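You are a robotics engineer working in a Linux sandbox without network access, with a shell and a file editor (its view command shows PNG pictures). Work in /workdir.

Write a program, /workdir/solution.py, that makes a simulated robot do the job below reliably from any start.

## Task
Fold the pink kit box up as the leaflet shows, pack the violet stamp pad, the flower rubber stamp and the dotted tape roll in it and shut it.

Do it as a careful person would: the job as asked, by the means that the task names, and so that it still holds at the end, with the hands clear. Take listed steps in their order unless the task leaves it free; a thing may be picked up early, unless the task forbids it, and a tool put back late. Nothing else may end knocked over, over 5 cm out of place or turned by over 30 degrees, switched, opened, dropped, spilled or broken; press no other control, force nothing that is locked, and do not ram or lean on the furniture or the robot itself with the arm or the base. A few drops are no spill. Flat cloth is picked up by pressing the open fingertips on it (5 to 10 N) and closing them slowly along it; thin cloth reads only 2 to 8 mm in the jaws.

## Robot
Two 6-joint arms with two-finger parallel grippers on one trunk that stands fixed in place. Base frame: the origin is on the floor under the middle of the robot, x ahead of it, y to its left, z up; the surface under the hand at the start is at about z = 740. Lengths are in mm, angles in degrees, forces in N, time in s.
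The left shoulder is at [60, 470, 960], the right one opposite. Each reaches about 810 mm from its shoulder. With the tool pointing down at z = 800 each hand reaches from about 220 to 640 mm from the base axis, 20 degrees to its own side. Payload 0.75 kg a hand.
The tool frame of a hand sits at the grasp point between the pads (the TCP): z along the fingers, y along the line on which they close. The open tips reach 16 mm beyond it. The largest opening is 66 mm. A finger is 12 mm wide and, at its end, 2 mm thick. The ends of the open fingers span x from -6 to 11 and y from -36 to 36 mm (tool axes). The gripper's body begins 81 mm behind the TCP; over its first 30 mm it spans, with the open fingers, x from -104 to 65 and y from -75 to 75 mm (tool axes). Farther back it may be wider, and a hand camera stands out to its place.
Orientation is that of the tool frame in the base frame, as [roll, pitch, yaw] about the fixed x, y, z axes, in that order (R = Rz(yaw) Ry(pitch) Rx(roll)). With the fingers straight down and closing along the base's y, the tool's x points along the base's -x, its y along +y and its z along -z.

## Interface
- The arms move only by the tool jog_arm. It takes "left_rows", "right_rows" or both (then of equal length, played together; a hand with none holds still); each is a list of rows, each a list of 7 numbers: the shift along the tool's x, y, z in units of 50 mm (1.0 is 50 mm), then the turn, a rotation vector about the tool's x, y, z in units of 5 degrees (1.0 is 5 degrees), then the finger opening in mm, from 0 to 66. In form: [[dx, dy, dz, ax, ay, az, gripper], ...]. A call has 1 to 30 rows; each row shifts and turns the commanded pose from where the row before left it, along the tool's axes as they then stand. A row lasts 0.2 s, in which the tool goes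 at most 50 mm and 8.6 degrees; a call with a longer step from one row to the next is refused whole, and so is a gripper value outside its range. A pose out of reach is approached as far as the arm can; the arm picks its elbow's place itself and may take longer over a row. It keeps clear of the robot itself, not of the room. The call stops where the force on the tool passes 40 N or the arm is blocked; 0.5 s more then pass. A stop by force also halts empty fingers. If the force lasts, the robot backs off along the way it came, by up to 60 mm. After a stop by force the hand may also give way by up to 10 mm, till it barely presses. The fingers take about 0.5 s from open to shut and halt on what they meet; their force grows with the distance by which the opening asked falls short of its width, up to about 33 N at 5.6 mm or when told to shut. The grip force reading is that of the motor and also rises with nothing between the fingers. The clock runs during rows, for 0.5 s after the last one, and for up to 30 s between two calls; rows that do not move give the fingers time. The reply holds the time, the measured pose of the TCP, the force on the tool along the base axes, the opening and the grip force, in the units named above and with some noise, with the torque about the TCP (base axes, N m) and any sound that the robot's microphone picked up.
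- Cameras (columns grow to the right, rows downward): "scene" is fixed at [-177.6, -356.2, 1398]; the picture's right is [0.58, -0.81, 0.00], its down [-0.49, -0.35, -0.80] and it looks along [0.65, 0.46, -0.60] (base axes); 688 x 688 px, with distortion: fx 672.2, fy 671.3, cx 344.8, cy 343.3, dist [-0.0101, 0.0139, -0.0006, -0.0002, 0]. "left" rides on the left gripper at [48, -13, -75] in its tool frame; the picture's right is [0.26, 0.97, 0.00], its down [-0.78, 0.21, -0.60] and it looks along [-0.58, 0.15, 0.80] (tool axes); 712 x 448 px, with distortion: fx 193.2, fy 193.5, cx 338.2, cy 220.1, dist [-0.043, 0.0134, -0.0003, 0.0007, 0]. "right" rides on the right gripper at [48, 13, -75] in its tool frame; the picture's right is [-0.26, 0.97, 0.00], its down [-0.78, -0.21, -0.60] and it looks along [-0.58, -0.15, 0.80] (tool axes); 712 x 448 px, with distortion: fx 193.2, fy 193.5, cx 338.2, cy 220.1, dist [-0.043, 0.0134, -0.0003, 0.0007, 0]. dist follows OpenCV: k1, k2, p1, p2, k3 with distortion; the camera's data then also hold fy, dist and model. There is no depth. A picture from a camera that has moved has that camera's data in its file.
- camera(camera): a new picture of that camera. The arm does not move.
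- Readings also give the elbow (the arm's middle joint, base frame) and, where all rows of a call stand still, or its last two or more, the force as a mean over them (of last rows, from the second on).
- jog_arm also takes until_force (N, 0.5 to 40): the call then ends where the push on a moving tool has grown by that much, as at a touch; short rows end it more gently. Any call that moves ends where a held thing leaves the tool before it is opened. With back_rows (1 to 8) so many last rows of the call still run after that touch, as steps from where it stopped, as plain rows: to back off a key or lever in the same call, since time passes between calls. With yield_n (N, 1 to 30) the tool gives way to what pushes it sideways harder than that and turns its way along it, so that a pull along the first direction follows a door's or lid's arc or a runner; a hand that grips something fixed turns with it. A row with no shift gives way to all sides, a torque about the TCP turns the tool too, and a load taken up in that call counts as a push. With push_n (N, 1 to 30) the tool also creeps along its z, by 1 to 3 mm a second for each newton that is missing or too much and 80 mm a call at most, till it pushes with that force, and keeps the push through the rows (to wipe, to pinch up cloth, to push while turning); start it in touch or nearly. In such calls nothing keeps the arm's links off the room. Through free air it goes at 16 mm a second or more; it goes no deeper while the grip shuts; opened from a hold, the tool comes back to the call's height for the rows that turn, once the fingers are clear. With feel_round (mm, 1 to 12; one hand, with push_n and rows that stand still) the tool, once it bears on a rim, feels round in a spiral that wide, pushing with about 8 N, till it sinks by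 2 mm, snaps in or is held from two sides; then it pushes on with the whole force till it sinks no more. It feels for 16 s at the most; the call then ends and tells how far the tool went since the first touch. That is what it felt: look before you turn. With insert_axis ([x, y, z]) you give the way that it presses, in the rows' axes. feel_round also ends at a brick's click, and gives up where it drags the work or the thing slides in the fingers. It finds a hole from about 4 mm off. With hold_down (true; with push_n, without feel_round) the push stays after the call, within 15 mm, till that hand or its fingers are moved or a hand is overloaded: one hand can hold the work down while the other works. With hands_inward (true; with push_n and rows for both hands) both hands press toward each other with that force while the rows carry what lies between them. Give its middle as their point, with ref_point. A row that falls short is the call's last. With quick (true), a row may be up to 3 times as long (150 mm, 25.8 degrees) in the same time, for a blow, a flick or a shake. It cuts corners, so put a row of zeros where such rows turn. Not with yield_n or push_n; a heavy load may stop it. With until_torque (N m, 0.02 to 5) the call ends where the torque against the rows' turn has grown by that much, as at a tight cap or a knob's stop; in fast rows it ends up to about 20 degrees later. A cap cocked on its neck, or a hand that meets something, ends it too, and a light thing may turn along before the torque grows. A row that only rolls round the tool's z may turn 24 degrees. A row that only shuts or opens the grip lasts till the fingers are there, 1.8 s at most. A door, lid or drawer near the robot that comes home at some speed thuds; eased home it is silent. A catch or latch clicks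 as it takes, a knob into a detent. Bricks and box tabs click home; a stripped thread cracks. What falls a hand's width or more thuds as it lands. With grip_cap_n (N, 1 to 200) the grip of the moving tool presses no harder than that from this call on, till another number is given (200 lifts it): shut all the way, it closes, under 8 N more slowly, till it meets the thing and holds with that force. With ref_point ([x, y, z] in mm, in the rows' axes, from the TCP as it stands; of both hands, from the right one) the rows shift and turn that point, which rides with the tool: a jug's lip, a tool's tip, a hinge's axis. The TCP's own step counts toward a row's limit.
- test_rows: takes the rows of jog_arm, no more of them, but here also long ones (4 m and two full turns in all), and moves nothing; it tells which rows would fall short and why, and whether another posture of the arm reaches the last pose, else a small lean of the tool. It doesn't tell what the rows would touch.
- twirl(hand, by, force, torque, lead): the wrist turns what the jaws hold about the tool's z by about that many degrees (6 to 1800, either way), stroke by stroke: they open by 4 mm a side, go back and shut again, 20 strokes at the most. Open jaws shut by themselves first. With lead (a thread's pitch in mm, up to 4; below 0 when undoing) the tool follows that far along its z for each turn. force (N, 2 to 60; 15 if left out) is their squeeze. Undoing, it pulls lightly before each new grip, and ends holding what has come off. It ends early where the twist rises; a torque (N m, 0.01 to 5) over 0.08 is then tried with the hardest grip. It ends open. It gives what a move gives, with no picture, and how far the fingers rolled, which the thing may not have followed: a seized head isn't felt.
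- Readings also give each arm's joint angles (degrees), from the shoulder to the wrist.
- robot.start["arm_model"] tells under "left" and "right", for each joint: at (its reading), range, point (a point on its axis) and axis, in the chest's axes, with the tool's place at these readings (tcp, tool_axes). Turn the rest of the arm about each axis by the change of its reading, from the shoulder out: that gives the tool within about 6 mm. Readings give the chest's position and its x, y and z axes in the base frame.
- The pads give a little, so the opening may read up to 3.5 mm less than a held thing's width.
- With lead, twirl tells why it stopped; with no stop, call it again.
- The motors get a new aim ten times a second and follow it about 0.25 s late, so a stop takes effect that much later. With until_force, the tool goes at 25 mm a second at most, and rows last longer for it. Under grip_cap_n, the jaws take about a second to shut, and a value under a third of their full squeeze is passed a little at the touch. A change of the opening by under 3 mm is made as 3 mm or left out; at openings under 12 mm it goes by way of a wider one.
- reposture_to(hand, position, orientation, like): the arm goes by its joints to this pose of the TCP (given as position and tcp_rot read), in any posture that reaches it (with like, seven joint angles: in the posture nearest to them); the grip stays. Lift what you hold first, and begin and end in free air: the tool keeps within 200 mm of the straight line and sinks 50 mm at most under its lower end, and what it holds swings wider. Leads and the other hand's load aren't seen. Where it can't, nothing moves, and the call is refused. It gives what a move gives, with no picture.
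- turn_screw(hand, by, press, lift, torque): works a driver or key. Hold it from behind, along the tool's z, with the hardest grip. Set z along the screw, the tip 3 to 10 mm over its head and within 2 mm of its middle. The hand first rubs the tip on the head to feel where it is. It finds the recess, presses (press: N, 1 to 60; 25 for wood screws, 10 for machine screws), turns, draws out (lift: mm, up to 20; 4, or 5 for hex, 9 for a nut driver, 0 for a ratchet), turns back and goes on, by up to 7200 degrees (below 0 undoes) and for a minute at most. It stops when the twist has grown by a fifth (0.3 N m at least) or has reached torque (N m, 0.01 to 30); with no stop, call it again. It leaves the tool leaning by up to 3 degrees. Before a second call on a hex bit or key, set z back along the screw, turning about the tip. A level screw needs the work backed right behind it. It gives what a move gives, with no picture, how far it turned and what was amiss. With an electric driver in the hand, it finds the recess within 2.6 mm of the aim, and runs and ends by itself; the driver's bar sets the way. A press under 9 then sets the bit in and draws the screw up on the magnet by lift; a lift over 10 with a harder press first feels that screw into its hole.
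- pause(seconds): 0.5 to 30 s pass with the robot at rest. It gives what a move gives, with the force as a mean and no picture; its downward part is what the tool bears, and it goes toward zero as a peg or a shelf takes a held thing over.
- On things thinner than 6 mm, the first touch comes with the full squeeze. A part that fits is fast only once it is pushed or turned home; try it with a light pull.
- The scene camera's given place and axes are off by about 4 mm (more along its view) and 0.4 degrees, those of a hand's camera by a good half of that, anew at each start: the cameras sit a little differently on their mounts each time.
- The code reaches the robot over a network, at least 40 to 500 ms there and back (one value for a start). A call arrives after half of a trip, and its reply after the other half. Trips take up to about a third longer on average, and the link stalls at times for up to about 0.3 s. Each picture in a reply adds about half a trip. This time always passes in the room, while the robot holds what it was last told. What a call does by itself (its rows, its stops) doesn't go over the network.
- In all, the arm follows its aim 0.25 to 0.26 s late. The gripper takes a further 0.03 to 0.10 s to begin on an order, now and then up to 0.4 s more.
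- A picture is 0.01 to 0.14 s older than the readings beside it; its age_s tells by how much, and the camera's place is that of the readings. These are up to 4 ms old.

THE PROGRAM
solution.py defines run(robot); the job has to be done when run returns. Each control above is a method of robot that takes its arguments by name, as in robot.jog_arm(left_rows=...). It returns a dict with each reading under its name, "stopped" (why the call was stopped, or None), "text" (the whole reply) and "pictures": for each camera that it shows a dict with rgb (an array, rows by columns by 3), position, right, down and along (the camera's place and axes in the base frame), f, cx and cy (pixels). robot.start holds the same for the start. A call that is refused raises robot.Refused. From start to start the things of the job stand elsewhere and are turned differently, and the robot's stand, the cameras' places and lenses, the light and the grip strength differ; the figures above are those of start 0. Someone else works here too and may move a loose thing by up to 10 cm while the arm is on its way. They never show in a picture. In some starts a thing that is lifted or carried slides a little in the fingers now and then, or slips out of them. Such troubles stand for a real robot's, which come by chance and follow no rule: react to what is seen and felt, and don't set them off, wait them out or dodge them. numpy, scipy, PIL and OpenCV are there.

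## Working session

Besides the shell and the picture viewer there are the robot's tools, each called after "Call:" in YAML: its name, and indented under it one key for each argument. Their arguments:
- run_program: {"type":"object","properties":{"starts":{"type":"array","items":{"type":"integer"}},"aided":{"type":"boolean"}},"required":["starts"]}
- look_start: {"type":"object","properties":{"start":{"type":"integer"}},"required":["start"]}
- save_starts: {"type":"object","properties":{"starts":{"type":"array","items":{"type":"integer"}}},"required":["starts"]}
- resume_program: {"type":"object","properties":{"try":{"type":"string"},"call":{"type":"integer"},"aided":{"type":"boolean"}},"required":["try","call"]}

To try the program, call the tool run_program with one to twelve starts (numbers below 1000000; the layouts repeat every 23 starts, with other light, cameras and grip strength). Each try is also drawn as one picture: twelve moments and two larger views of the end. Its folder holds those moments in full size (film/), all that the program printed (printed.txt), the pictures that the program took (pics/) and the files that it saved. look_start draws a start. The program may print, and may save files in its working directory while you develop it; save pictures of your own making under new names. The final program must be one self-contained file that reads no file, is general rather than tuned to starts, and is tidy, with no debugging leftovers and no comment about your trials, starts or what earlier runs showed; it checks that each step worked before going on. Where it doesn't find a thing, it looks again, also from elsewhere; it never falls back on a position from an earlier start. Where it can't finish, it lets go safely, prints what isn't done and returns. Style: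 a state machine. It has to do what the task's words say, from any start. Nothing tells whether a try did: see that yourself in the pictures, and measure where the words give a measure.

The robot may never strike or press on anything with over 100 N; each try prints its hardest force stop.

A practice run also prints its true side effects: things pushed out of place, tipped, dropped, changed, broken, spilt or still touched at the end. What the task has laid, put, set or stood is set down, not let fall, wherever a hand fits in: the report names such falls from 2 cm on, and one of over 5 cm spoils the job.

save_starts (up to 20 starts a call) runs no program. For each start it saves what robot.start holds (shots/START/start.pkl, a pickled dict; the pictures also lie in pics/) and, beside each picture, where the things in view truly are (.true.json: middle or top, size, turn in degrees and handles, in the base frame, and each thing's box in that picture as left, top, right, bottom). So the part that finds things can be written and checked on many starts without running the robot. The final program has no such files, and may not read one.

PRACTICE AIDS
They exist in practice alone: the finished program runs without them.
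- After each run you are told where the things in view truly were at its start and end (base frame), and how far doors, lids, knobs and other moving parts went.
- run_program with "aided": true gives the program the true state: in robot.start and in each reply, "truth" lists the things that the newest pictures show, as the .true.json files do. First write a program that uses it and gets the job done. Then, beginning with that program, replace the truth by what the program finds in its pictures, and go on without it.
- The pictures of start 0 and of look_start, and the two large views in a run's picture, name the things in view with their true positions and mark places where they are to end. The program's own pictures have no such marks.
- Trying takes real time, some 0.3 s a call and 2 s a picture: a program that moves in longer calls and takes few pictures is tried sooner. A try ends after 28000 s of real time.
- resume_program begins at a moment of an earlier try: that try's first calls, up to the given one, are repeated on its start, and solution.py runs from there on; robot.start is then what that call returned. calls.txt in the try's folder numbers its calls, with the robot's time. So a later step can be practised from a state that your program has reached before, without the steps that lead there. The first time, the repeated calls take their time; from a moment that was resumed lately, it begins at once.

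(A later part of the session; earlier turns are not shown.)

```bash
    def grasp(angle, out=0):
        box, (u, t) = rig.tracker.box(), radial(angle)
        place = app(rig.tracker.crease('back wall'), 124 * u + (24 + out) * t) - 87 * box[:3, 0]
        return at(box[:3, :3] @ Rx(-rad(15)) @ fingers_down([1, 0]), place, PAD - [0, 0, 6])
    first = max(rig.angle('back wall'), 0)
    travel(rig, hand, grasp(first, 45), 24)
    rig.see(hand, 3)
    rig.go(hand, grasp(first), step=8, free=True)
    rig.jaws(hand, 0, rows=6, cap=9)
    if not has_card(rig, hand):
        raise Trouble('the fingers missed the wing')
    rig.follow(hand, [(grasp(a), 0, ZERO) for a in np.arange(first + 3, 51, 3.)])
    rig.tracker.expect('back wall', 16, 6)
    rig.wait(10)
    rig.follow(hand, [(grasp(a), 0, ZERO) for a in np.arange(46, 20, -4.)])
    rig.jaws(hand, 24, rows=2)
    rig.go(hand, grasp(22, 45), step=12)


def steady(rig, hand, side=-1, opening=7):
    """Presses on the wall top with the hand leant outward: the back of its inner finger guides the flap in."""
    def contact(height=0):
        F = rig.tracker.crease('front wall')
        return across(F, 34, 0, side), app(F, [-3, 0, 51 + height]), PAD + [0, side * (opening / 2 + 2), 0]
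    travel(rig, hand, at(*contact(20)), opening)
    rig.see(hand, 3)
    rig.go(hand, at(*contact(8)), free=True)
    rig.settle(hand)
    if abs(touch(rig, hand, *contact(), 20)) > 4:
        raise Trouble('the fingertip missed the wall top')


E
cat > 5_move.py <<'E'
# ---------------------------------------------------------------- moving the items

CARRY_GRIP = 14


def search_region(rig):
    return (distance_to(~rig.table.top) > 8) & (PLAN[..., 0] < 700) & (PLAN[..., 1] < 380)


def sight_item(rig, item, view, reach):
    """Looks for the item within so many mm of where it was, and tells whether it is there."""
    region = search_region(rig)
    if item.place is not None:
        region = region & (norm(PLAN - item.place[:2], axis=-1) < reach)
    share, place, size = item.find(view, rig.tracker.camera(view), rig.table, region)
    if share > .3:
        item.place, item.size = place, size
    return share > .3


def find_items(rig, items):
    """Looks over the table, from one place after another, until each of the items has been seen."""
    spots = [item.place[:2] for item in items if item.place is not None][:1]
    spots += [(470, -220), (340, -220), (560, -200), rig.tracker.box()[:2, 3], (320, 60), (520, 60), (420, 250)]
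    for x, y in spots:
        view = look_down(rig, 'right' if y < 100 else 'left', np.array([x, y, TABLE]), [0, 1, 0], 300)
        items = [item for item in items if not sight_item(rig, item, view, 2000)]
        if not items:
            return
    raise Trouble(f'the {items[0].name} is not to be found')


def to_neighbours(rig, item):
    """A plan of the distance to the other items."""
    return distance_to(on_plan([other.footprint() for other in rig.items
                                if other is not item and other.place is not None]))


def plan_carry(rig, item, goal, yaws, height):
    """The hand, grasp and path that take the item to the goal (a place) at one of the yaws."""
    poses, room, (length, width, _) = rig.tracker.poses(), to_neighbours(rig, item), item.size
    turns = range(0, 360, 30 if item.is_round and length == width else 90 if length == width else 180)
    opening = min(width + 18, 66)

    def carry(hand, twist, tilt, yaw):
        start = item.pose() @ pose(Rz(rad(twist)))
        R = Ry(rad(tilt)) @ fingers_down([0, 1])
        tip = lowest_tip(R, opening)
        grasp = at(R, [(R @ (tip - [2.5, 0, TIP - 7]))[0], 0, 3 + floor_under(rig, item.place)], tip)
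        end = flat_pose(goal[0], goal[1], yaw, TABLE + floor_under(rig, goal) - floor_under(rig, item.place))
        return [T @ grasp for T in (start, up(start, height), up(end, height), end)]

    def rating(hand, *option):
        pick, lifted, over, put = carry(hand, *option)
        tips = [app(T, [(x, y * (w / 2 + 6), 0) for x in (-7, 12) for y in (-1, 1)])
                for T, w in ((pick, opening), (put, width + 10))]
        mark = min(plan_value(room, np.concatenate(tips)[:, :2]).min() / 10 - .4, 1.06)
        swung = deg(norm(turn_of(pick[:3, :3].T @ put[:3, :3])))
        way = [between(lifted, over, t) for t in (0, .25, .5, .75, 1)]
        path = [(T, opening, poses) for T in (pick, *way)] + [(put, width + 10, poses)]
        return min(mark, rate(rig, hand, path, fingers_clear=True)) if swung < 130 else -9
    hand, *option = choose(product(HANDS, turns, (0, -15, 15, -30, 30), yaws), rating,
                           lambda hand, twist, tilt, yaw: abs(tilt) / 100 + .15 * (hand == 'left'),
                           'carry the ' + item.name)
    return hand, opening, carry(hand, *option)


def floor_under(rig, place):
    return 2 * HALF * bool(plan_value(np.float32(on_plan(outlines(rig.tracker.poses()))), [place[:2]])[0] > .5)


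def move_item(rig, item, goal, yaws, height):
    """Picks the item up, carries it the given height over the table and sets it down at the goal."""
    for _ in range(4):
        hand, opening, (pick, lifted, over, put) = plan_carry(rig, item, goal, yaws, height)
        hover = pick @ pose(p=[-25, 0, -70])
        if norm(rig.aim(hand)[:3, 3] - hover[:3, 3]) < 12 and norm(rig.aim(hand)[:3, :3] - hover[:3, :3]) < .25:
            break
        travel(rig, hand, hover, 66)
        if not sight_item(rig, item, rig.snap(hand), 130):
            raise Trouble(f'the {item.name} is not where it was')
    else:
        raise Trouble(f'the {item.name} is not seen clearly')
    rig.go(hand, up(pick, item.size[2] + 8), grip=opening, free=True)
    rig.go(hand, pick, step=6)
    if rig.miss(hand)[2] > 6:
        raise Trouble(f'a finger came down on the {item.name}')
    rig.jaws(hand, 0, rows=7, cap=CARRY_GRIP)

    def check_grip():
        if not -7 < rig.opening(hand) - item.size[1] < 4:
            raise Trouble(f'the {item.name} is not in the fingers')
    check_grip()
    rig.go(hand, lifted, step=10)
    check_grip()
    rig.go(hand, over, step=18, free=True)
    item.place = np.array([*goal[:2], yaw_of(put @ inv(pick) @ item.pose())])
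    check_grip()
    rig.go(hand, up(put, 14), step=10)
    rig.settle(hand, 1)
    rig.go(hand, up(put, -1.5), step=4)
    rig.jaws(hand, item.size[1] + 11)
    rig.go(hand, up(put, 10), up(put, 60))
    return hand


def is_packed(rig, item):
    """Whether the item lies in the box, clear of where the lid's wings and flap and the other items go."""
    corners = app(inv(rig.tracker.box()), item.footprint())
    x, y = corners[:, 0], corners[:, 1]
    return abs(x.mean() - item.slot[0]) < 7 and np.abs(x).max() < 84 and -54 < y.min() and y.max() < 62


# ---------------------------------------------------------------- moving the blank

MIDDLE = np.array([0, 58., 0])      # of the flat blank
SIDES_Y, FRONT_Y, LID_Y = 110, -70, -85      # where the base lies for the work on each part
DRAG_SPOTS = [('lid', 0, 150), ('inner wall', 0, -150), ('base', 0, 0), ('lid', 0, 220), ('front wall', 0, -95),
              *[(panel, x * way, y) for way in (-1, 1)
                for panel, x, y in (('lid', 70, 150), ('lid', 70, 220), ('front wall', 70, -95))],
              ('right side', 118, 0), ('left side', -118, 0)]


def station(rig, y):
    """The box's pose for work: square to the robot, as near as the table's edge allows."""
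    return flat_pose(np.clip(rig.table.edge + 100, 385, 425), y, 0, TABLE + HALF)


def slid(A, B, t):
    """The pose part of the way from A to B, turning about the blank's middle."""
    return at(between(A, B, t)[:3, :3], app(A, MIDDLE) * (1 - t) + app(B, MIDDLE) * t, MIDDLE)


def trail(rig, poses):
    """The cells of the plan that the card passes over on its way through the poses."""
    shapes = outlines(panel_poses(np.eye(4), rig.tracker.angles()))
    way = [slid(A, B, t) for A, B in zip(poses, poses[1:]) for t in np.linspace(0, 1, 5)]
    return on_plan([app(T, points) for T in way for points in shapes])


def route(rig, goal):
    """The poses by which the box goes to the goal; a long turn is made in stages, where there is room."""
    box = rig.tracker.box()
    yaw = yaw_of(box)
    if abs(yaw) < 48:
        return [box, goal]
    others = rig.table.taken | ~rig.table.top & (PLAN[..., 0] > rig.table.edge + 100)
    others = distance_to(others & (to_neighbours(rig, None) > 25)) < 12

    def staged(x, y, whole):
        yaws = np.linspace(whole, 0, int(abs(whole) / 40) + 2)[:-1]
        return [box, *[at(Rz(rad(a)), [x, y, box[2, 3]], MIDDLE) for a in yaws], goal]
    options = product(np.arange(rig.table.edge + 70, 470, 25), range(-60, 181, 40), (yaw, yaw - 360 * np.sign(yaw)))
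    way = staged(*min(options, key=lambda o: (trail(rig, staged(*o)) & others).sum() + abs(o[2]) / 10
                      + abs(o[0] - 400) / 4 + norm(app(box, MIDDLE)[:2] - o[:2]) / 10))
    return way if norm(way[1][:3, 3] - box[:3, 3]) > 30 else [box] + way[2:]


def clear_the_way(rig, poses):
    """Sets aside the items that the card or the hands would meet from here until the front wall is up."""
    front = station(rig, FRONT_Y)
    busy = trail(rig, poses + [station(rig, SIDES_Y)][:int(rig.angle('left side') < 45)])
    if rig.angle('front wall') < 45:
        lane = [(-95, 100), (-95, -190), (-30, -200), (-30, -330), (30, -330), (30, -200), (95, -190), (95, 100)]
        busy |= on_plan([app(front, np.c_[lane, np.zeros(8)])])
    room = distance_to(busy)
    for _ in range(6):
        due = [item for item in rig.items if plan_value(room, item.footprint()[:, :2]).min() < 14]
        if not due:
            return
        item = due[0]
        blocked = (rig.table.taken & (to_neighbours(rig, None) > 25)) | ~rig.table.top
        spare = np.min([room - 18, to_neighbours(rig, item) - 28, distance_to(blocked) - 16], 0) - item.radius()
        score = np.minimum(spare, 8) * 25 - norm(PLAN - [front[0, 3] + 130, -310], axis=-1)
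        score -= 5 * np.maximum(norm(PLAN - shoulder('right')[:2], axis=-1) - 580, 0)
        goal = PLAN[np.unravel_index(score.argmax(), score.shape)]
        rig.table.taken &= distance_to(on_plan([item.footprint()])) > 25
        move_item(rig, item, goal, range(0, 360, 45), 45 if rig.angle('left side') < 10 else 70)
        find_items(rig, [item])
    raise Trouble('there is no room for the items')


def drag(rig, goal):
    """Slides the box to the goal with a fingertip of each hand pressed on it."""
    box, tip, force = rig.tracker.box(), np.array([11, 0, TIP]), 8
    spots = [(x, y, HALF) for panel, x, y in DRAG_SPOTS if all(abs(rig.angle(n)) < 6 for n in lineage(panel))]

    def fingertip(hand, place):
        tilt = np.clip((norm((place - shoulder(hand))[:2]) - 480) / 5.5, 8, 42)
        return pointing(bearing(hand, place), tilt), place, tip

    def rating(*pair):
        ends = np.array([app(T, pair) for T in (box, slid(box, goal, .5), goal)])
        marks = [rate(rig, hand, [(at(*fingertip(hand, p)), 8, None) for p in ends[:, i]])
                 for i, hand in enumerate(HANDS)]
        return min(*marks, (ends[:, 0, 1] - ends[:, 1, 1]).min() / 60 - 2, (ends[..., 0].min() - rig.table.edge) / 30)
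    pair = choose(product(spots, spots), rating,
                  lambda a, b: (spots.index(a) + spots.index(b)) / 100, 'slide the box')
    tracks, rows = {}, int(norm(app(goal, pair) - app(box, pair), axis=1).max() / 8) + 3
    for hand, spot in zip(HANDS, pair):
        travel(rig, hand, up(at(*fingertip(hand, app(box, spot))), 30), 8)
        rig.see(hand, 2)
        if norm(rig.tracker.box()[:3, 3] - box[:3, 3]) > 12:
            raise Trouble('the box has been moved')
        height = touch(rig, hand, *fingertip(hand, app(box, spot)), force)
        way = [app(slid(box, goal, t), spot) + [0, 0, height] for t in np.linspace(0, 1, rows)]
        tracks[hand] = [(rig.joints(hand, at(*fingertip(hand, b))), 8, force * (DOWN + .35 * unit(b - a)))
                        for a, b in zip(way, way[1:])]
    rig.play(tracks)
    rig.tracker.place(goal)
    rig.tracker.loosen(6)
    for hand in HANDS:
        unhold(rig, hand)


def bring_to(rig, y, slack):
    """Brings the box to its station, unless it is within the slack (along y) of it."""
    goal = station(rig, y)
    for attempt in range(12):
        box = rig.tracker.box()
        off = goal[:3, 3] - box[:3, 3]
        if abs(off[0]) < 9 + slack / 3 and abs(off[1]) < slack and abs(yaw_of(box)) < 2.5 + slack / 10:
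            return
        way = route(rig, goal)
        if not attempt and rig.angle('front wall') < 45:
            find_items(rig, rig.items)
            clear_the_way(rig, way)
        if len(way) == 2:           # the card slips a little under the fingertips, so go past the goal
            way[1] = flat_pose(*(goal[:2, 3] + unit(off[:2]) * min(norm(off) / 4, 8)), -.1 * yaw_of(box), box[2, 3])
        drag(rig, way[1])
        park(rig, 'right')
        inspect(rig, 'left', (0, 58), 1, 330)
    raise Trouble('the box does not come to its place')


E
cat > 6_job.py <<'E'
# ---------------------------------------------------------------- the states of the job

# For each panel that is pried and swept: where it is seen from, how it is pried (inset, place along the
# crease, side) and swept (place, lean, tilt, side), where the box is held, and its least and wanted set.
FOLDS = {
    'right side': dict(seen=((0, 0), 0), pry=(11, 45, 1), sweep=(45, 5, 10, -1), least=70, wanted=82,
                       held=[('base', x, y) for x in (-30, 0) for y in (-50, -25)]),
    'left side': dict(seen=((0, 0), 0), pry=(11, -45, -1), sweep=(-45, 10, 0, -1), least=70, wanted=82,
                      held=[('base', x, y) for x in (30, 0) for y in (-50, -25)]),
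    'left wing': dict(seen=((0, 195), 0), pry=(18, -215, 1), sweep=(-215, 10, 0, -1), least=86.5, wanted=91,
                      held=[('lid', x, y) for x in (0, 30, 60) for y in (140, 165)]),
    'right wing': dict(seen=((0, 195), 0), pry=(18, 218, 1), sweep=(215, 10, 20, 1), least=86.5, wanted=91,
                       held=[('lid', x, y) for x in (-40, 0) for y in (140, 165)]),
    'flap': dict(seen=((0, 165), 1), pry=(18, 0, 1), sweep=(-40, 20, 0, 1), least=78, wanted=81,
                 held=[('lid', x, y) for x in (-40, 0, 30) for y in (140, 165)]),
}
CALIBRATION = [((340, 110, 940), 50, 0, 0), ((400, 30, 880), 60, 25, 50),
               ((330, 60, 870), 80, 20, -50), ((420, 100, 860), 30, 10, 0)]


def balance(rig, view):
    """Sets a camera's white balance so that the card has its known colour."""
    card = view.paint(rig.tracker.camera(view), outlines(rig.tracker.poses())) * (view.card > .5)
    colour = np.median(view.rgb[card > 0], axis=0)
    rig.gains[view.hand] = rig.gains[view.hand] * CARD_COLOUR * colour.sum() / colour


def survey(rig):
    """Finds the blank, learns the arms' errors from it, and maps the table."""
    park(rig, *HANDS)
    views = []
    for hand, way in ('left', 1), ('right', -1):
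        view = find_box(rig, hand, fingers=True)
        balance(rig, view)
        for (x, y, z), toward, tilt, roll in CALIBRATION:
            middle = np.clip(app(rig.tracker.box(), MIDDLE)[1] - 90, 0, 70)
            travel(rig, hand, pose(pointing(-toward * way, tilt, roll * way), [x, y * way + middle, z]), 66)
            if not rig.tracker.update(rig.snap(hand), fingers=True):
                find_box(rig, hand, fingers=True)
        for x, y in (300, 170), (500, 170), (430, 340):
            views.append(look_down(rig, hand, np.array([x, y * way, TABLE]), [0, 1, 0], 320))
            rig.tracker.update(views[-1])
        park(rig, hand)
    inspect(rig, 'left', (0, 58), 1, 330)
    rig.table = Table(rig.tracker, views)


def fold_panel(rig, name):
    """Folds a side wall, a wing or the flap until it stays at its angle."""
    way, is_side = FOLDS[name], 'side' in name
    limit = 133 if is_side else 172
    top = None
    for _ in range(7):
        inspect(rig, 'left', *way['seen'], 220, {name: (0, 105)})
        angle = rig.angle(name)
        if angle >= way['least'] or top == limit and angle > way['least'] - 8:
            return
        if angle < 9:
            bring_to(rig, *((SIDES_Y, 25) if is_side else (LID_Y, 30)))
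            pry(rig, 'left', name, *way['pry'])
            continue
        if top and angle > 45:
            top = min(top + (way['wanted'] - angle) / rig.keeps, limit)
        else:
            top = min(way['wanted'] / rig.keeps - 3, limit)
        sweep(rig, 'left', name, *way['sweep'], top, way['held'])
    raise Trouble(f'the {name} does not stay up')


def fold_ear(rig, name):
    hand, side, y, spots = (('left', -1, SIDES_Y, [('front wall', x, -105) for x in (0, -40, 40)]) if 'back' in name
                            else ('right', 1, FRONT_Y, [('back wall', x, 105) for x in (0, -40, 40)]))
    for _ in range(3):
        inspect(rig, hand, (0, -40 * side), 0, 240, {name: (0, 90), PANELS[name][0]: (60, 96)})
        if rig.angle(name) > 65:
            return
        bring_to(rig, y, 20)
        twist_ear(rig, hand, name, side, min(88 / rig.keeps, 158), spots)
    raise Trouble(f'the {name} does not stay in')


def fold_front(rig):
    """Raises the front wall and rolls the wall top and inner wall over the ears until the tabs click."""
    for _ in range(4):
        inspect(rig, 'right', (0, -50), 1, 240, {'wall top': (0, 30)} if rig.angle('front wall') < 45 else {})
        if rig.angle('front wall') > 80 and rig.clicks:
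            return
        bring_to(rig, FRONT_Y, 20)
        if rig.angle('wall top') < 7:
            pry(rig, 'right', 'wall top', 7, 0, -1, top=35)
            continue
        roll_front(rig, 'right')
        lock_front(rig, 'right')
        for name in 'left side', 'right side', 'left front ear', 'right front ear':
            rig.tracker.expect(name, 89.5, 1)
    raise Trouble('the tabs do not click')


def inspect_lid(rig, hand, lid=(-6, 6)):
    return inspect(rig, hand, (0, 70), 1, 330, {'back wall': (0, 90), 'lid': lid})


def raise_back(rig):
    """Stands the back wall up, with the lid on it, and holds it there until it has taken its set."""
    inspect_lid(rig, 'left')
    if rig.angle('back wall') > 33:
        return
    bring_to(rig, LID_Y, 35)
    F = rig.tracker.crease('back wall')
    hold(rig, 'right', [('base', x, y) for y in (0, -20) for x in (0, 30, -30)], lid_path(F, (15, 0), (90, 8))[::3],
         panel_poses(rig.tracker.box(), {**rig.tracker.angles(), 'back wall': 90}))
    for _ in range(3):
        if rig.angle('back wall') + .7 * rig.angle('lid') < 9:
            lift_lid(rig, 'left')
            inspect(rig, 'left', (0, 190), 0, 260, {'back wall': (0, 30)})
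    if rig.angle('back wall') < 7:
        raise Trouble('the lid does not stay off the table')
    push_lid(rig, 'left', get_behind_lid(rig, 'left'), (90, 8))
    rig.tracker.expect('back wall', 45, 6)
    rig.wait(30)
    push_lid(rig, 'left', (90, 8), (35, 0))
    rig.go('left', pose(p=F[:3, 0] * 35) @ rig.aim('left'))
    park(rig, 'left')
    unhold(rig, 'right')
    park(rig, 'right')
    inspect_lid(rig, 'left')
    if rig.angle('back wall') < 28:
        raise Trouble('the back wall has not come up')


def pack(rig):
    """Puts the items in the box, side by side, and sees that each lies in its place."""
    for _ in range(8):
        view = inspect(rig, 'right', (0, -10), 0, 250)
        due = [item for item in rig.items if not (sight_item(rig, item, view, 2000) and is_packed(rig, item))]
        if not due:
            return
        inside_box = [item for item in due if item.place is not None and floor_under(rig, item.place)]
        item, box = (inside_box or due)[0], rig.tracker.box()
        find_items(rig, [item])
        if not is_packed(rig, item):
            yaws = (90, 270) if item.size[0] > 50 or item.size[1] < 30 else (0, 180)
            move_item(rig, item, app(box, [*item.slot, 0]), [yaw_of(box) + yaw for yaw in yaws], 68)
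    raise Trouble('the items do not lie in their places')


def is_shut(rig):
    inspect(rig, 'right', (0, 40), 1, 300, {'lid': (0, 93), 'back wall': (30, 90)})
    return rig.angle('back wall') + rig.angle('lid') > 172


def shut(rig):
    """Brings the lid over with its wings inside the side walls, tucks the flap in and presses the lid home."""
    if is_shut(rig):
        return
    steady(rig, 'right')
    back, lid = get_behind_lid(rig, 'left')
    rig.tracker.expect('back wall', 60, 15)
    push_lid(rig, 'left', (back, lid), (90, min(lid + 4, 76)), (90, 78))
    rig.go('right', rig.aim('right'))
    rig.go('right', rig.aim('right') @ pose(p=[0, 0, -30]))
    push_lid(rig, 'left', (90, 78), (90, 90))
    rig.go('left', rig.aim('left'), push=DOWN * 8)
    for name, angle in ('back wall', 88), ('lid', 89), ('flap', 88), ('left wing', 89), ('right wing', 89):
        rig.tracker.expect(name, angle, 2)
    rig.wait(30)
    rig.wait(20)
    rig.go('left', rig.aim('left'))
    rig.go('left', up(rig.aim('left'), 40), step=2)
    park(rig, 'left')
    if not is_shut(rig):
        raise Trouble('the lid does not stay shut')


def let_go(rig):
    """Takes the load off both hands, frees the fingers and draws the hands back."""
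    for hand in sorted(HANDS, key=rig.pressing):
        for _ in range(3):
            try:
                T = rig.now(hand)
                rig.go(hand, T)
                if rig.opening(hand) > rig.arms[hand].grip + 1:
                    rig.jaws(hand, min(rig.opening(hand) + 14, 66))
                if T[2, 3] < above_all(rig, T)[2, 3]:
                    rig.go(hand, up(T @ pose(p=[0, 0, -20]), 10), step=8)
                park(rig, hand)
                break
            except Trouble:
                continue


# state: what it does, with what; each leads to the next
STATES = {
    'survey': (survey,),
    'place the blank': (bring_to, SIDES_Y, 12),
    'fold the right side': (fold_panel, 'right side'),
    'fold the left side': (fold_panel, 'left side'),
    'fold the right back ear': (fold_ear, 'right back ear'),
    'fold the left back ear': (fold_ear, 'left back ear'),
    'fold the right front ear': (fold_ear, 'right front ear'),
    'fold the left front ear': (fold_ear, 'left front ear'),
    'fold the front': (fold_front,),
    'fold the left wing': (fold_panel, 'left wing'),
    'fold the right wing': (fold_panel, 'right wing'),
    'fold the flap': (fold_panel, 'flap'),
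    'raise the back wall': (raise_back,),
    'pack the items': (pack,),
    'shut the lid': (shut,),
}
TRIES = 5


def work(rig, state):
    """Runs the state machine from the given state on."""
    names, troubles = list(STATES) + ['done'], Counter()
    while state != 'done':
        action, *arguments = STATES[state]
        try:
            action(rig, *arguments)
            state = names[names.index(state) + 1]
        except (Trouble, rig.robot.Refused) as trouble:
            print(f'{state}: {trouble}')
            let_go(rig)
            troubles[state] += 1
            if troubles[state] == TRIES:
                print('Not done:', ', '.join(names[names.index(state):-1]))
                return
    let_go(rig)
    print('The box is folded, packed and shut.')


def run(robot):
    work(Rig(robot), 'survey')
E
cat > tail.py <<'E'


# ======== DEV ONLY
import pickle, time, traceback, builtins, functools
LOG=[]; OUT=open('dev.txt','w'); G={'calls':0,'truth':{},'depth':0,'t':0}
def say(*a): print(G['calls'],*a,file=OUT,flush=True)
def short(n): return ''.join(w[0] for w in n.split())
def tname(n): return n.replace('pink kit box ','').replace('lid wing','wing').replace('lid flap','flap')
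class Spy:
    def __init__(s,robot): s.robot=robot; s.start=robot.start; s.Refused=robot.Refused
    def __getattr__(s,name):
        def call(**kw):
            r=getattr(s.robot,name)(**kw); G['calls']+=1; G['t']=r.get('time',G['t'])
            if name=='camera':
                G['truth']={tname(t['name']):t for t in r.get('truth',[])}
                cv2.imwrite(f'c{G["calls"]:04d}.jpg',r['pictures'][kw['camera']]['rgb'][...,::-1],[1,97,cv2.IMWRITE_JPEG_SAMPLING_FACTOR,cv2.IMWRITE_JPEG_SAMPLING_FACTOR_444])
            else:
                if r['stopped']: say('STOP',r['stopped'][:70])
                for l in r['text'].splitlines():
                    if l.startswith('heard'): say(l[:60])
                LOG.append(dict(call=G['calls'],r={k:v for k,v in r.items() if k not in('pictures','truth')}))
            return r
        return call
def wrap_fn(owner,name,after):
    f=getattr(owner,name) if owner else globals()[name]
    @functools.wraps(f)
    def g(*a,**k):
        out=f(*a,**k); after(out,*a,**k); return out
    setattr(owner,name,g) if owner else globals().__setitem__(name,g)
def overlay(tr,v,name):
    im=np.uint8(255*np.clip(v.rgb[...,::-1]/255,0,1)**.8)
    for P in outlines(tr.poses()): cv2.polylines(im,[np.int32(project(v.lens,tr.camera(v),P)*16)],True,(255,80,0),1,cv2.LINE_AA,4)
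    cv2.imwrite(name,im)
_update=Tracker.update
def update(tr,v,fingers=False):
    e=dict(call=G['calls'],hand=v.hand,lens={k:x for k,x in v.lens.items() if k!='rgb'},r=G['rig'].reading,gains=G['rig'].gains[v.hand],x=tr.x.copy(),P=tr.P.copy(),truth=G['truth'])
    e['r']={k:x for k,x in e['r'].items() if k not in('pictures','truth')}
    ok=_update(tr,v,fingers); LOG.append(e); overlay(tr,v,f'v{G["calls"]:04d}.jpg')
    if v.fit<.7: say('fit',v.hand,round(v.fit,2))
    return ok
Tracker.update=update
def tru(n): return G['truth'].get(n,{}).get('now')
def after_inspect(v,rig,hand,spot,axis,d,hinges=None):
    b=rig.tracker.box(); t=G['truth'].get('pink kit box')
    say(' insp',[int(x) for x in (*b[:2,3],yaw_of(b))],'' if hinges or not t else (*t['centre'][:2],t['yaw']),*[f'{short(n)} {rig.angle(n):.0f}/{tru(n)}' for n in hinges or {}])
wrap_fn(None,'inspect',after_inspect)
wrap_fn(None,'pry_once',lambda ok,rig,hand,name,*a:say(' pry',ok))
wrap_fn(None,'sweep',lambda _,rig,hand,name,*a:say(' sweep',round(a[4])))
wrap_fn(None,'move_item',lambda h,rig,item,goal,*a:say(' moved',item.name,h,np.round(goal[:2])))
FULL={'stamp pad':'violet stamp pad','rubber stamp':'flower rubber stamp','tape roll':'dotted tape roll'}
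def after_find(out,item,view,*a):
    t=G['truth'].get(FULL[item.name]); LOG.append(dict(call=G['calls'],item=item.name,out=out,camera=a[0],lens={k:x for k,x in view.lens.items() if k!='rgb'},gains=G['rig'].gains[view.hand],truth=t))
    if out[0]>.1 and (not t or out[0]<.4 or out[2]!=item.flat_size or norm(out[1][:2]-t['centre'][:2])>14): say(' item?',item.name,round(out[0],2),np.round(out[1]),out[2][2],t and (t['centre'],t['yaw'],t['tilt']))
wrap_fn(Item,'find',after_find)
_choose=choose
def choose(options,rating,cost,purpose):
    o=_choose(options,rating,cost,purpose); m=rating(*o)
    if m<.3: say(' tight',purpose,np.array(o).tolist(),round(m,2))
    return o
def print(*a,**k):
    if not k and a and ': ' in str(a[0]): say('TROUBLE',*a,'@',[f.name for f in traceback.extract_tb(sys.exc_info()[2])][2:])
    else: builtins.print(*a,**k)
import sys
def staged(name,f):
    def g(rig,*a):
        if name==UNTIL: raise KeyboardInterrupt
        robot,rig.robot=rig.robot,None; rig.reading={k:x for k,x in rig.reading.items() if k not in('pictures','truth')}
        pickle.dump(dict(rig.__dict__,state=name,arms={h:x.__dict__ for h,x in rig.arms.items()},tracker=rig.tracker.__dict__,table=rig.table and rig.table.__dict__,items=[(i.place,i.size) for i in rig.items]),open(f'm{G["calls"]}.pkl','wb')); rig.robot=robot
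        say('==',name,round(G['t'])); f(rig,*a)
    return g
for _n,(_f,*_a) in STATES.items(): STATES[_n]=(staged(_n,_f),*_a)
def run(robot):
    rig=G['rig']=Rig(Spy(robot)); state='survey'
    if RESUME:
        d=pickle.load(open(f'/workdir/runs/{RESUME[0]}/m{RESUME[1]}.pkl','rb')); G['calls']=RESUME[1]; state=d.pop('state'); d.pop('robot')
        for h,x in d.pop('arms').items(): rig.arms[h].__dict__.update(x)
        rig.tracker.__dict__.update(d.pop('tracker')); t=d.pop('table')
        if t: rig.table=Table.__new__(Table); rig.table.__dict__.update(t)
        for i,(p,s) in zip(rig.items,d.pop('items')): i.place,i.size=p,s
        rig.__dict__.update(d)
    try: work(rig,state)
    except KeyboardInterrupt: staged(UNTIL+' ',lambda r:None)(rig); d=pickle.load(open(f'm{G["calls"]}.pkl','rb')); d['state']=UNTIL; pickle.dump(d,open(f'm{G["calls"]}.pkl','wb'))
    except Exception: say(traceback.format_exc()[-600:]); raise
    finally: pickle.dump(LOG,open('log.pkl','wb'))
E
cd ..; cat > build.py <<'E'
import sys,glob
# build.py final | build.py [until=STATE] [resume=RUN:CALL]
s=''.join(open(f).read() for f in sorted(glob.glob('/workdir/src/[0-9]_*.py'))); open('/workdir/tmp/prog.py','w').write(s)
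o=dict(a.split('=') for a in sys.argv[1:] if '=' in a)
if 'final' not in sys.argv:
    r=o.get('resume'); s+=open('/workdir/src/tail.py').read()+f"UNTIL={o.get('until')!r}; RESUME={(r.split(':')[0],int(r.split(':')[1])) if r else None!r}\n"
open('/workdir/solution.py','w').write(s); compile(s,'solution.py','exec'); print(len(s.splitlines()),'lines')
E
python3 build.py
```

```text
1906 lines
```

```bash
cd /workdir && ls && wc -l src/*.py && cat build.py && cat src/tail.py
```

```text
build.py
dev
lib.py
mont.py
pics
runs
shots
solution.py
src
start0
tmp
  264 src/1_geometry.py
  432 src/2_vision.py
  380 src/3_rig.py
  277 src/4_fold.py
  235 src/5_move.py
  233 src/6_job.py
   84 src/tail.py
 1905 total
import sys,glob
# build.py final | build.py [until=STATE] [resume=RUN:CALL]
s=''.join(open(f).read() for f in sorted(glob.glob('/workdir/src/[0-9]_*.py'))); open('/workdir/tmp/prog.py','w').write(s)
o=dict(a.split('=') for a in sys.argv[1:] if '=' in a)
if 'final' not in sys.argv:
    r=o.get('resume'); s+=open('/workdir/src/tail.py').read()+f"UNTIL={o.get('until')!r}; RESUME={(r.split(':')[0],int(r.split(':')[1])) if r else None!r}\n"
open('/workdir/solution.py','w').write(s); compile(s,'solution.py','exec'); print(len(s.splitlines()),'lines')


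# ======== DEV ONLY
import pickle, time, traceback, builtins, functools
LOG=[]; OUT=open('dev.txt','w'); G={'calls':0,'truth':{},'depth':0,'t':0}
def say(*a): print(G['calls'],*a,file=OUT,flush=True)
def short(n): return ''.join(w[0] for w in n.split())
def tname(n): return n.replace('pink kit box ','').replace('lid wing','wing').replace('lid flap','flap')
class Spy:
    def __init__(s,robot): s.robot=robot; s.start=robot.start; s.Refused=robot.Refused
    def __getattr__(s,name):
        def call(**kw):
            r=getattr(s.robot,name)(**kw); G['calls']+=1; G['t']=r.get('time',G['t'])
            if name=='camera':
                G['truth']={tname(t['name']):t for t in r.get('truth',[])}
                cv2.imwrite(f'c{G["calls"]:04d}.jpg',r['pictures'][kw['camera']]['rgb'][...,::-1],[1,97,cv2.IMWRITE_JPEG_SAMPLING_FACTOR,cv2.IMWRITE_JPEG_SAMPLING_FACTOR_444])
            else:
                if r['stopped']: say('STOP',r['stopped'][:70])
                for l in r['text'].splitlines():
                    if l.startswith('heard'): say(l[:60])
                LOG.append(dict(call=G['calls'],r={k:v for k,v in r.items() if k not in('pictures','truth')}))
            return r
        return call
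def wrap_fn(owner,name,after):
    f=getattr(owner,name) if owner else globals()[name]
    @functools.wraps(f)
    def g(*a,**k):
        out=f(*a,**k); after(out,*a,**k); return out
    setattr(owner,name,g) if owner else globals().__setitem__(name,g)
def overlay(tr,v,name):
    im=np.uint8(255*np.clip(v.rgb[...,::-1]/255,0,1)**.8)
    for P in outlines(tr.poses()): cv2.polylines(im,[np.int32(project(v.lens,tr.camera(v),P)*16)],True,(255,80,0),1,cv2.LINE_AA,4)
    cv2.imwrite(name,im)
_update=Tracker.update
def update(tr,v,fingers=False):
    e=dict(call=G['calls'],hand=v.hand,lens={k:x for k,x in v.lens.items() if k!='rgb'},r=G['rig'].reading,gains=G['rig'].gains[v.hand],x=tr.x.copy(),P=tr.P.copy(),truth=G['truth'])
    e['r']={k:x for k,x in e['r'].items() if k not in('pictures','truth')}
    ok=_update(tr,v,fingers); LOG.append(e); overlay(tr,v,f'v{G["calls"]:04d}.jpg')
    if v.fit<.7: say('fit',v.hand,round(v.fit,2))
    return ok
Tracker.update=update
def tru(n): return G['truth'].get(n,{}).get('now')
def after_inspect(v,rig,hand,spot,axis,d,hinges=None):
    b=rig.tracker.box(); t=G['truth'].get('pink kit box')
    say(' insp',[int(x) for x in (*b[:2,3],yaw_of(b))],'' if hinges or not t else (*t['centre'][:2],t['yaw']),*[f'{short(n)} {rig.angle(n):.0f}/{tru(n)}' for n in hinges or {}])
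wrap_fn(None,'inspect',after_inspect)
wrap_fn(None,'pry_once',lambda ok,rig,hand,name,*a:say(' pry',ok))
wrap_fn(None,'sweep',lambda _,rig,hand,name,*a:say(' sweep',round(a[4])))
wrap_fn(None,'move_item',lambda h,rig,item,goal,*a:say(' moved',item.name,h,np.round(goal[:2])))
FULL={'stamp pad':'violet stamp pad','rubber stamp':'flower rubber stamp','tape roll':'dotted tape roll'}
def after_find(out,item,view,*a):
    t=G['truth'].get(FULL[item.name]); LOG.append(dict(call=G['calls'],item=item.name,out=out,camera=a[0],lens={k:x for k,x in view.lens.items() if k!='rgb'},gains=G['rig'].gains[view.hand],truth=t))
    if out[0]>.1 and (not t or out[0]<.4 or out[2]!=item.flat_size or norm(out[1][:2]-t['centre'][:2])>14): say(' item?',item.name,round(out[0],2),np.round(out[1]),out[2][2],t and (t['centre'],t['yaw'],t['tilt']))
wrap_fn(Item,'find',after_find)
_choose=choose
def choose(options,rating,cost,purpose):
    o=_choose(options,rating,cost,purpose); m=rating(*o)
    if m<.3: say(' tight',purpose,np.array(o).tolist(),round(m,2))
    return o
def print(*a,**k):
    if not k and a and ': ' in str(a[0]): say('TROUBLE',*a,'@',[f.name for f in traceback.extract_tb(sys.exc_info()[2])][2:])
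    else: builtins.print(*a,**k)
import sys
def staged(name,f):
    def g(rig,*a):
        if name==UNTIL: raise KeyboardInterrupt
        robot,rig.robot=rig.robot,None; rig.reading={k:x for k,x in rig.reading.items() if k not in('pictures','truth')}
        pickle.dump(dict(rig.__dict__,state=name,arms={h:x.__dict__ for h,x in rig.arms.items()},tracker=rig.tracker.__dict__,table=rig.table and rig.table.__dict__,items=[(i.place,i.size) for i in rig.items]),open(f'm{G["calls"]}.pkl','wb')); rig.robot=robot
        say('==',name,round(G['t'])); f(rig,*a)
    return g
for _n,(_f,*_a) in STATES.items(): STATES[_n]=(staged(_n,_f),*_a)
def run(robot):
    rig=G['rig']=Rig(Spy(robot)); state='survey'
    if RESUME:
        d=pickle.load(open(f'/workdir/runs/{RESUME[0]}/m{RESUME[1]}.pkl','rb')); G['calls']=RESUME[1]; state=d.pop('state'); d.pop('robot')
        for h,x in d.pop('arms').items(): rig.arms[h].__dict__.update(x)
        rig.tracker.__dict__.update(d.pop('tracker')); t=d.pop('table')
        if t: rig.table=Table.__new__(Table); rig.table.__dict__.update(t)
        for i,(p,s) in zip(rig.items,d.pop('items')): i.place,i.size=p,s
        rig.__dict__.update(d)
    try: work(rig,state)
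    except KeyboardInterrupt: staged(UNTIL+' ',lambda r:None)(rig); d=pickle.load(open(f'm{G["calls"]}.pkl','rb')); d['state']=UNTIL; pickle.dump(d,open(f'm{G["calls"]}.pkl','wb'))
    except Exception: say(traceback.format_exc()[-600:]); raise
    finally: pickle.dump(LOG,open('log.pkl','wb'))
```

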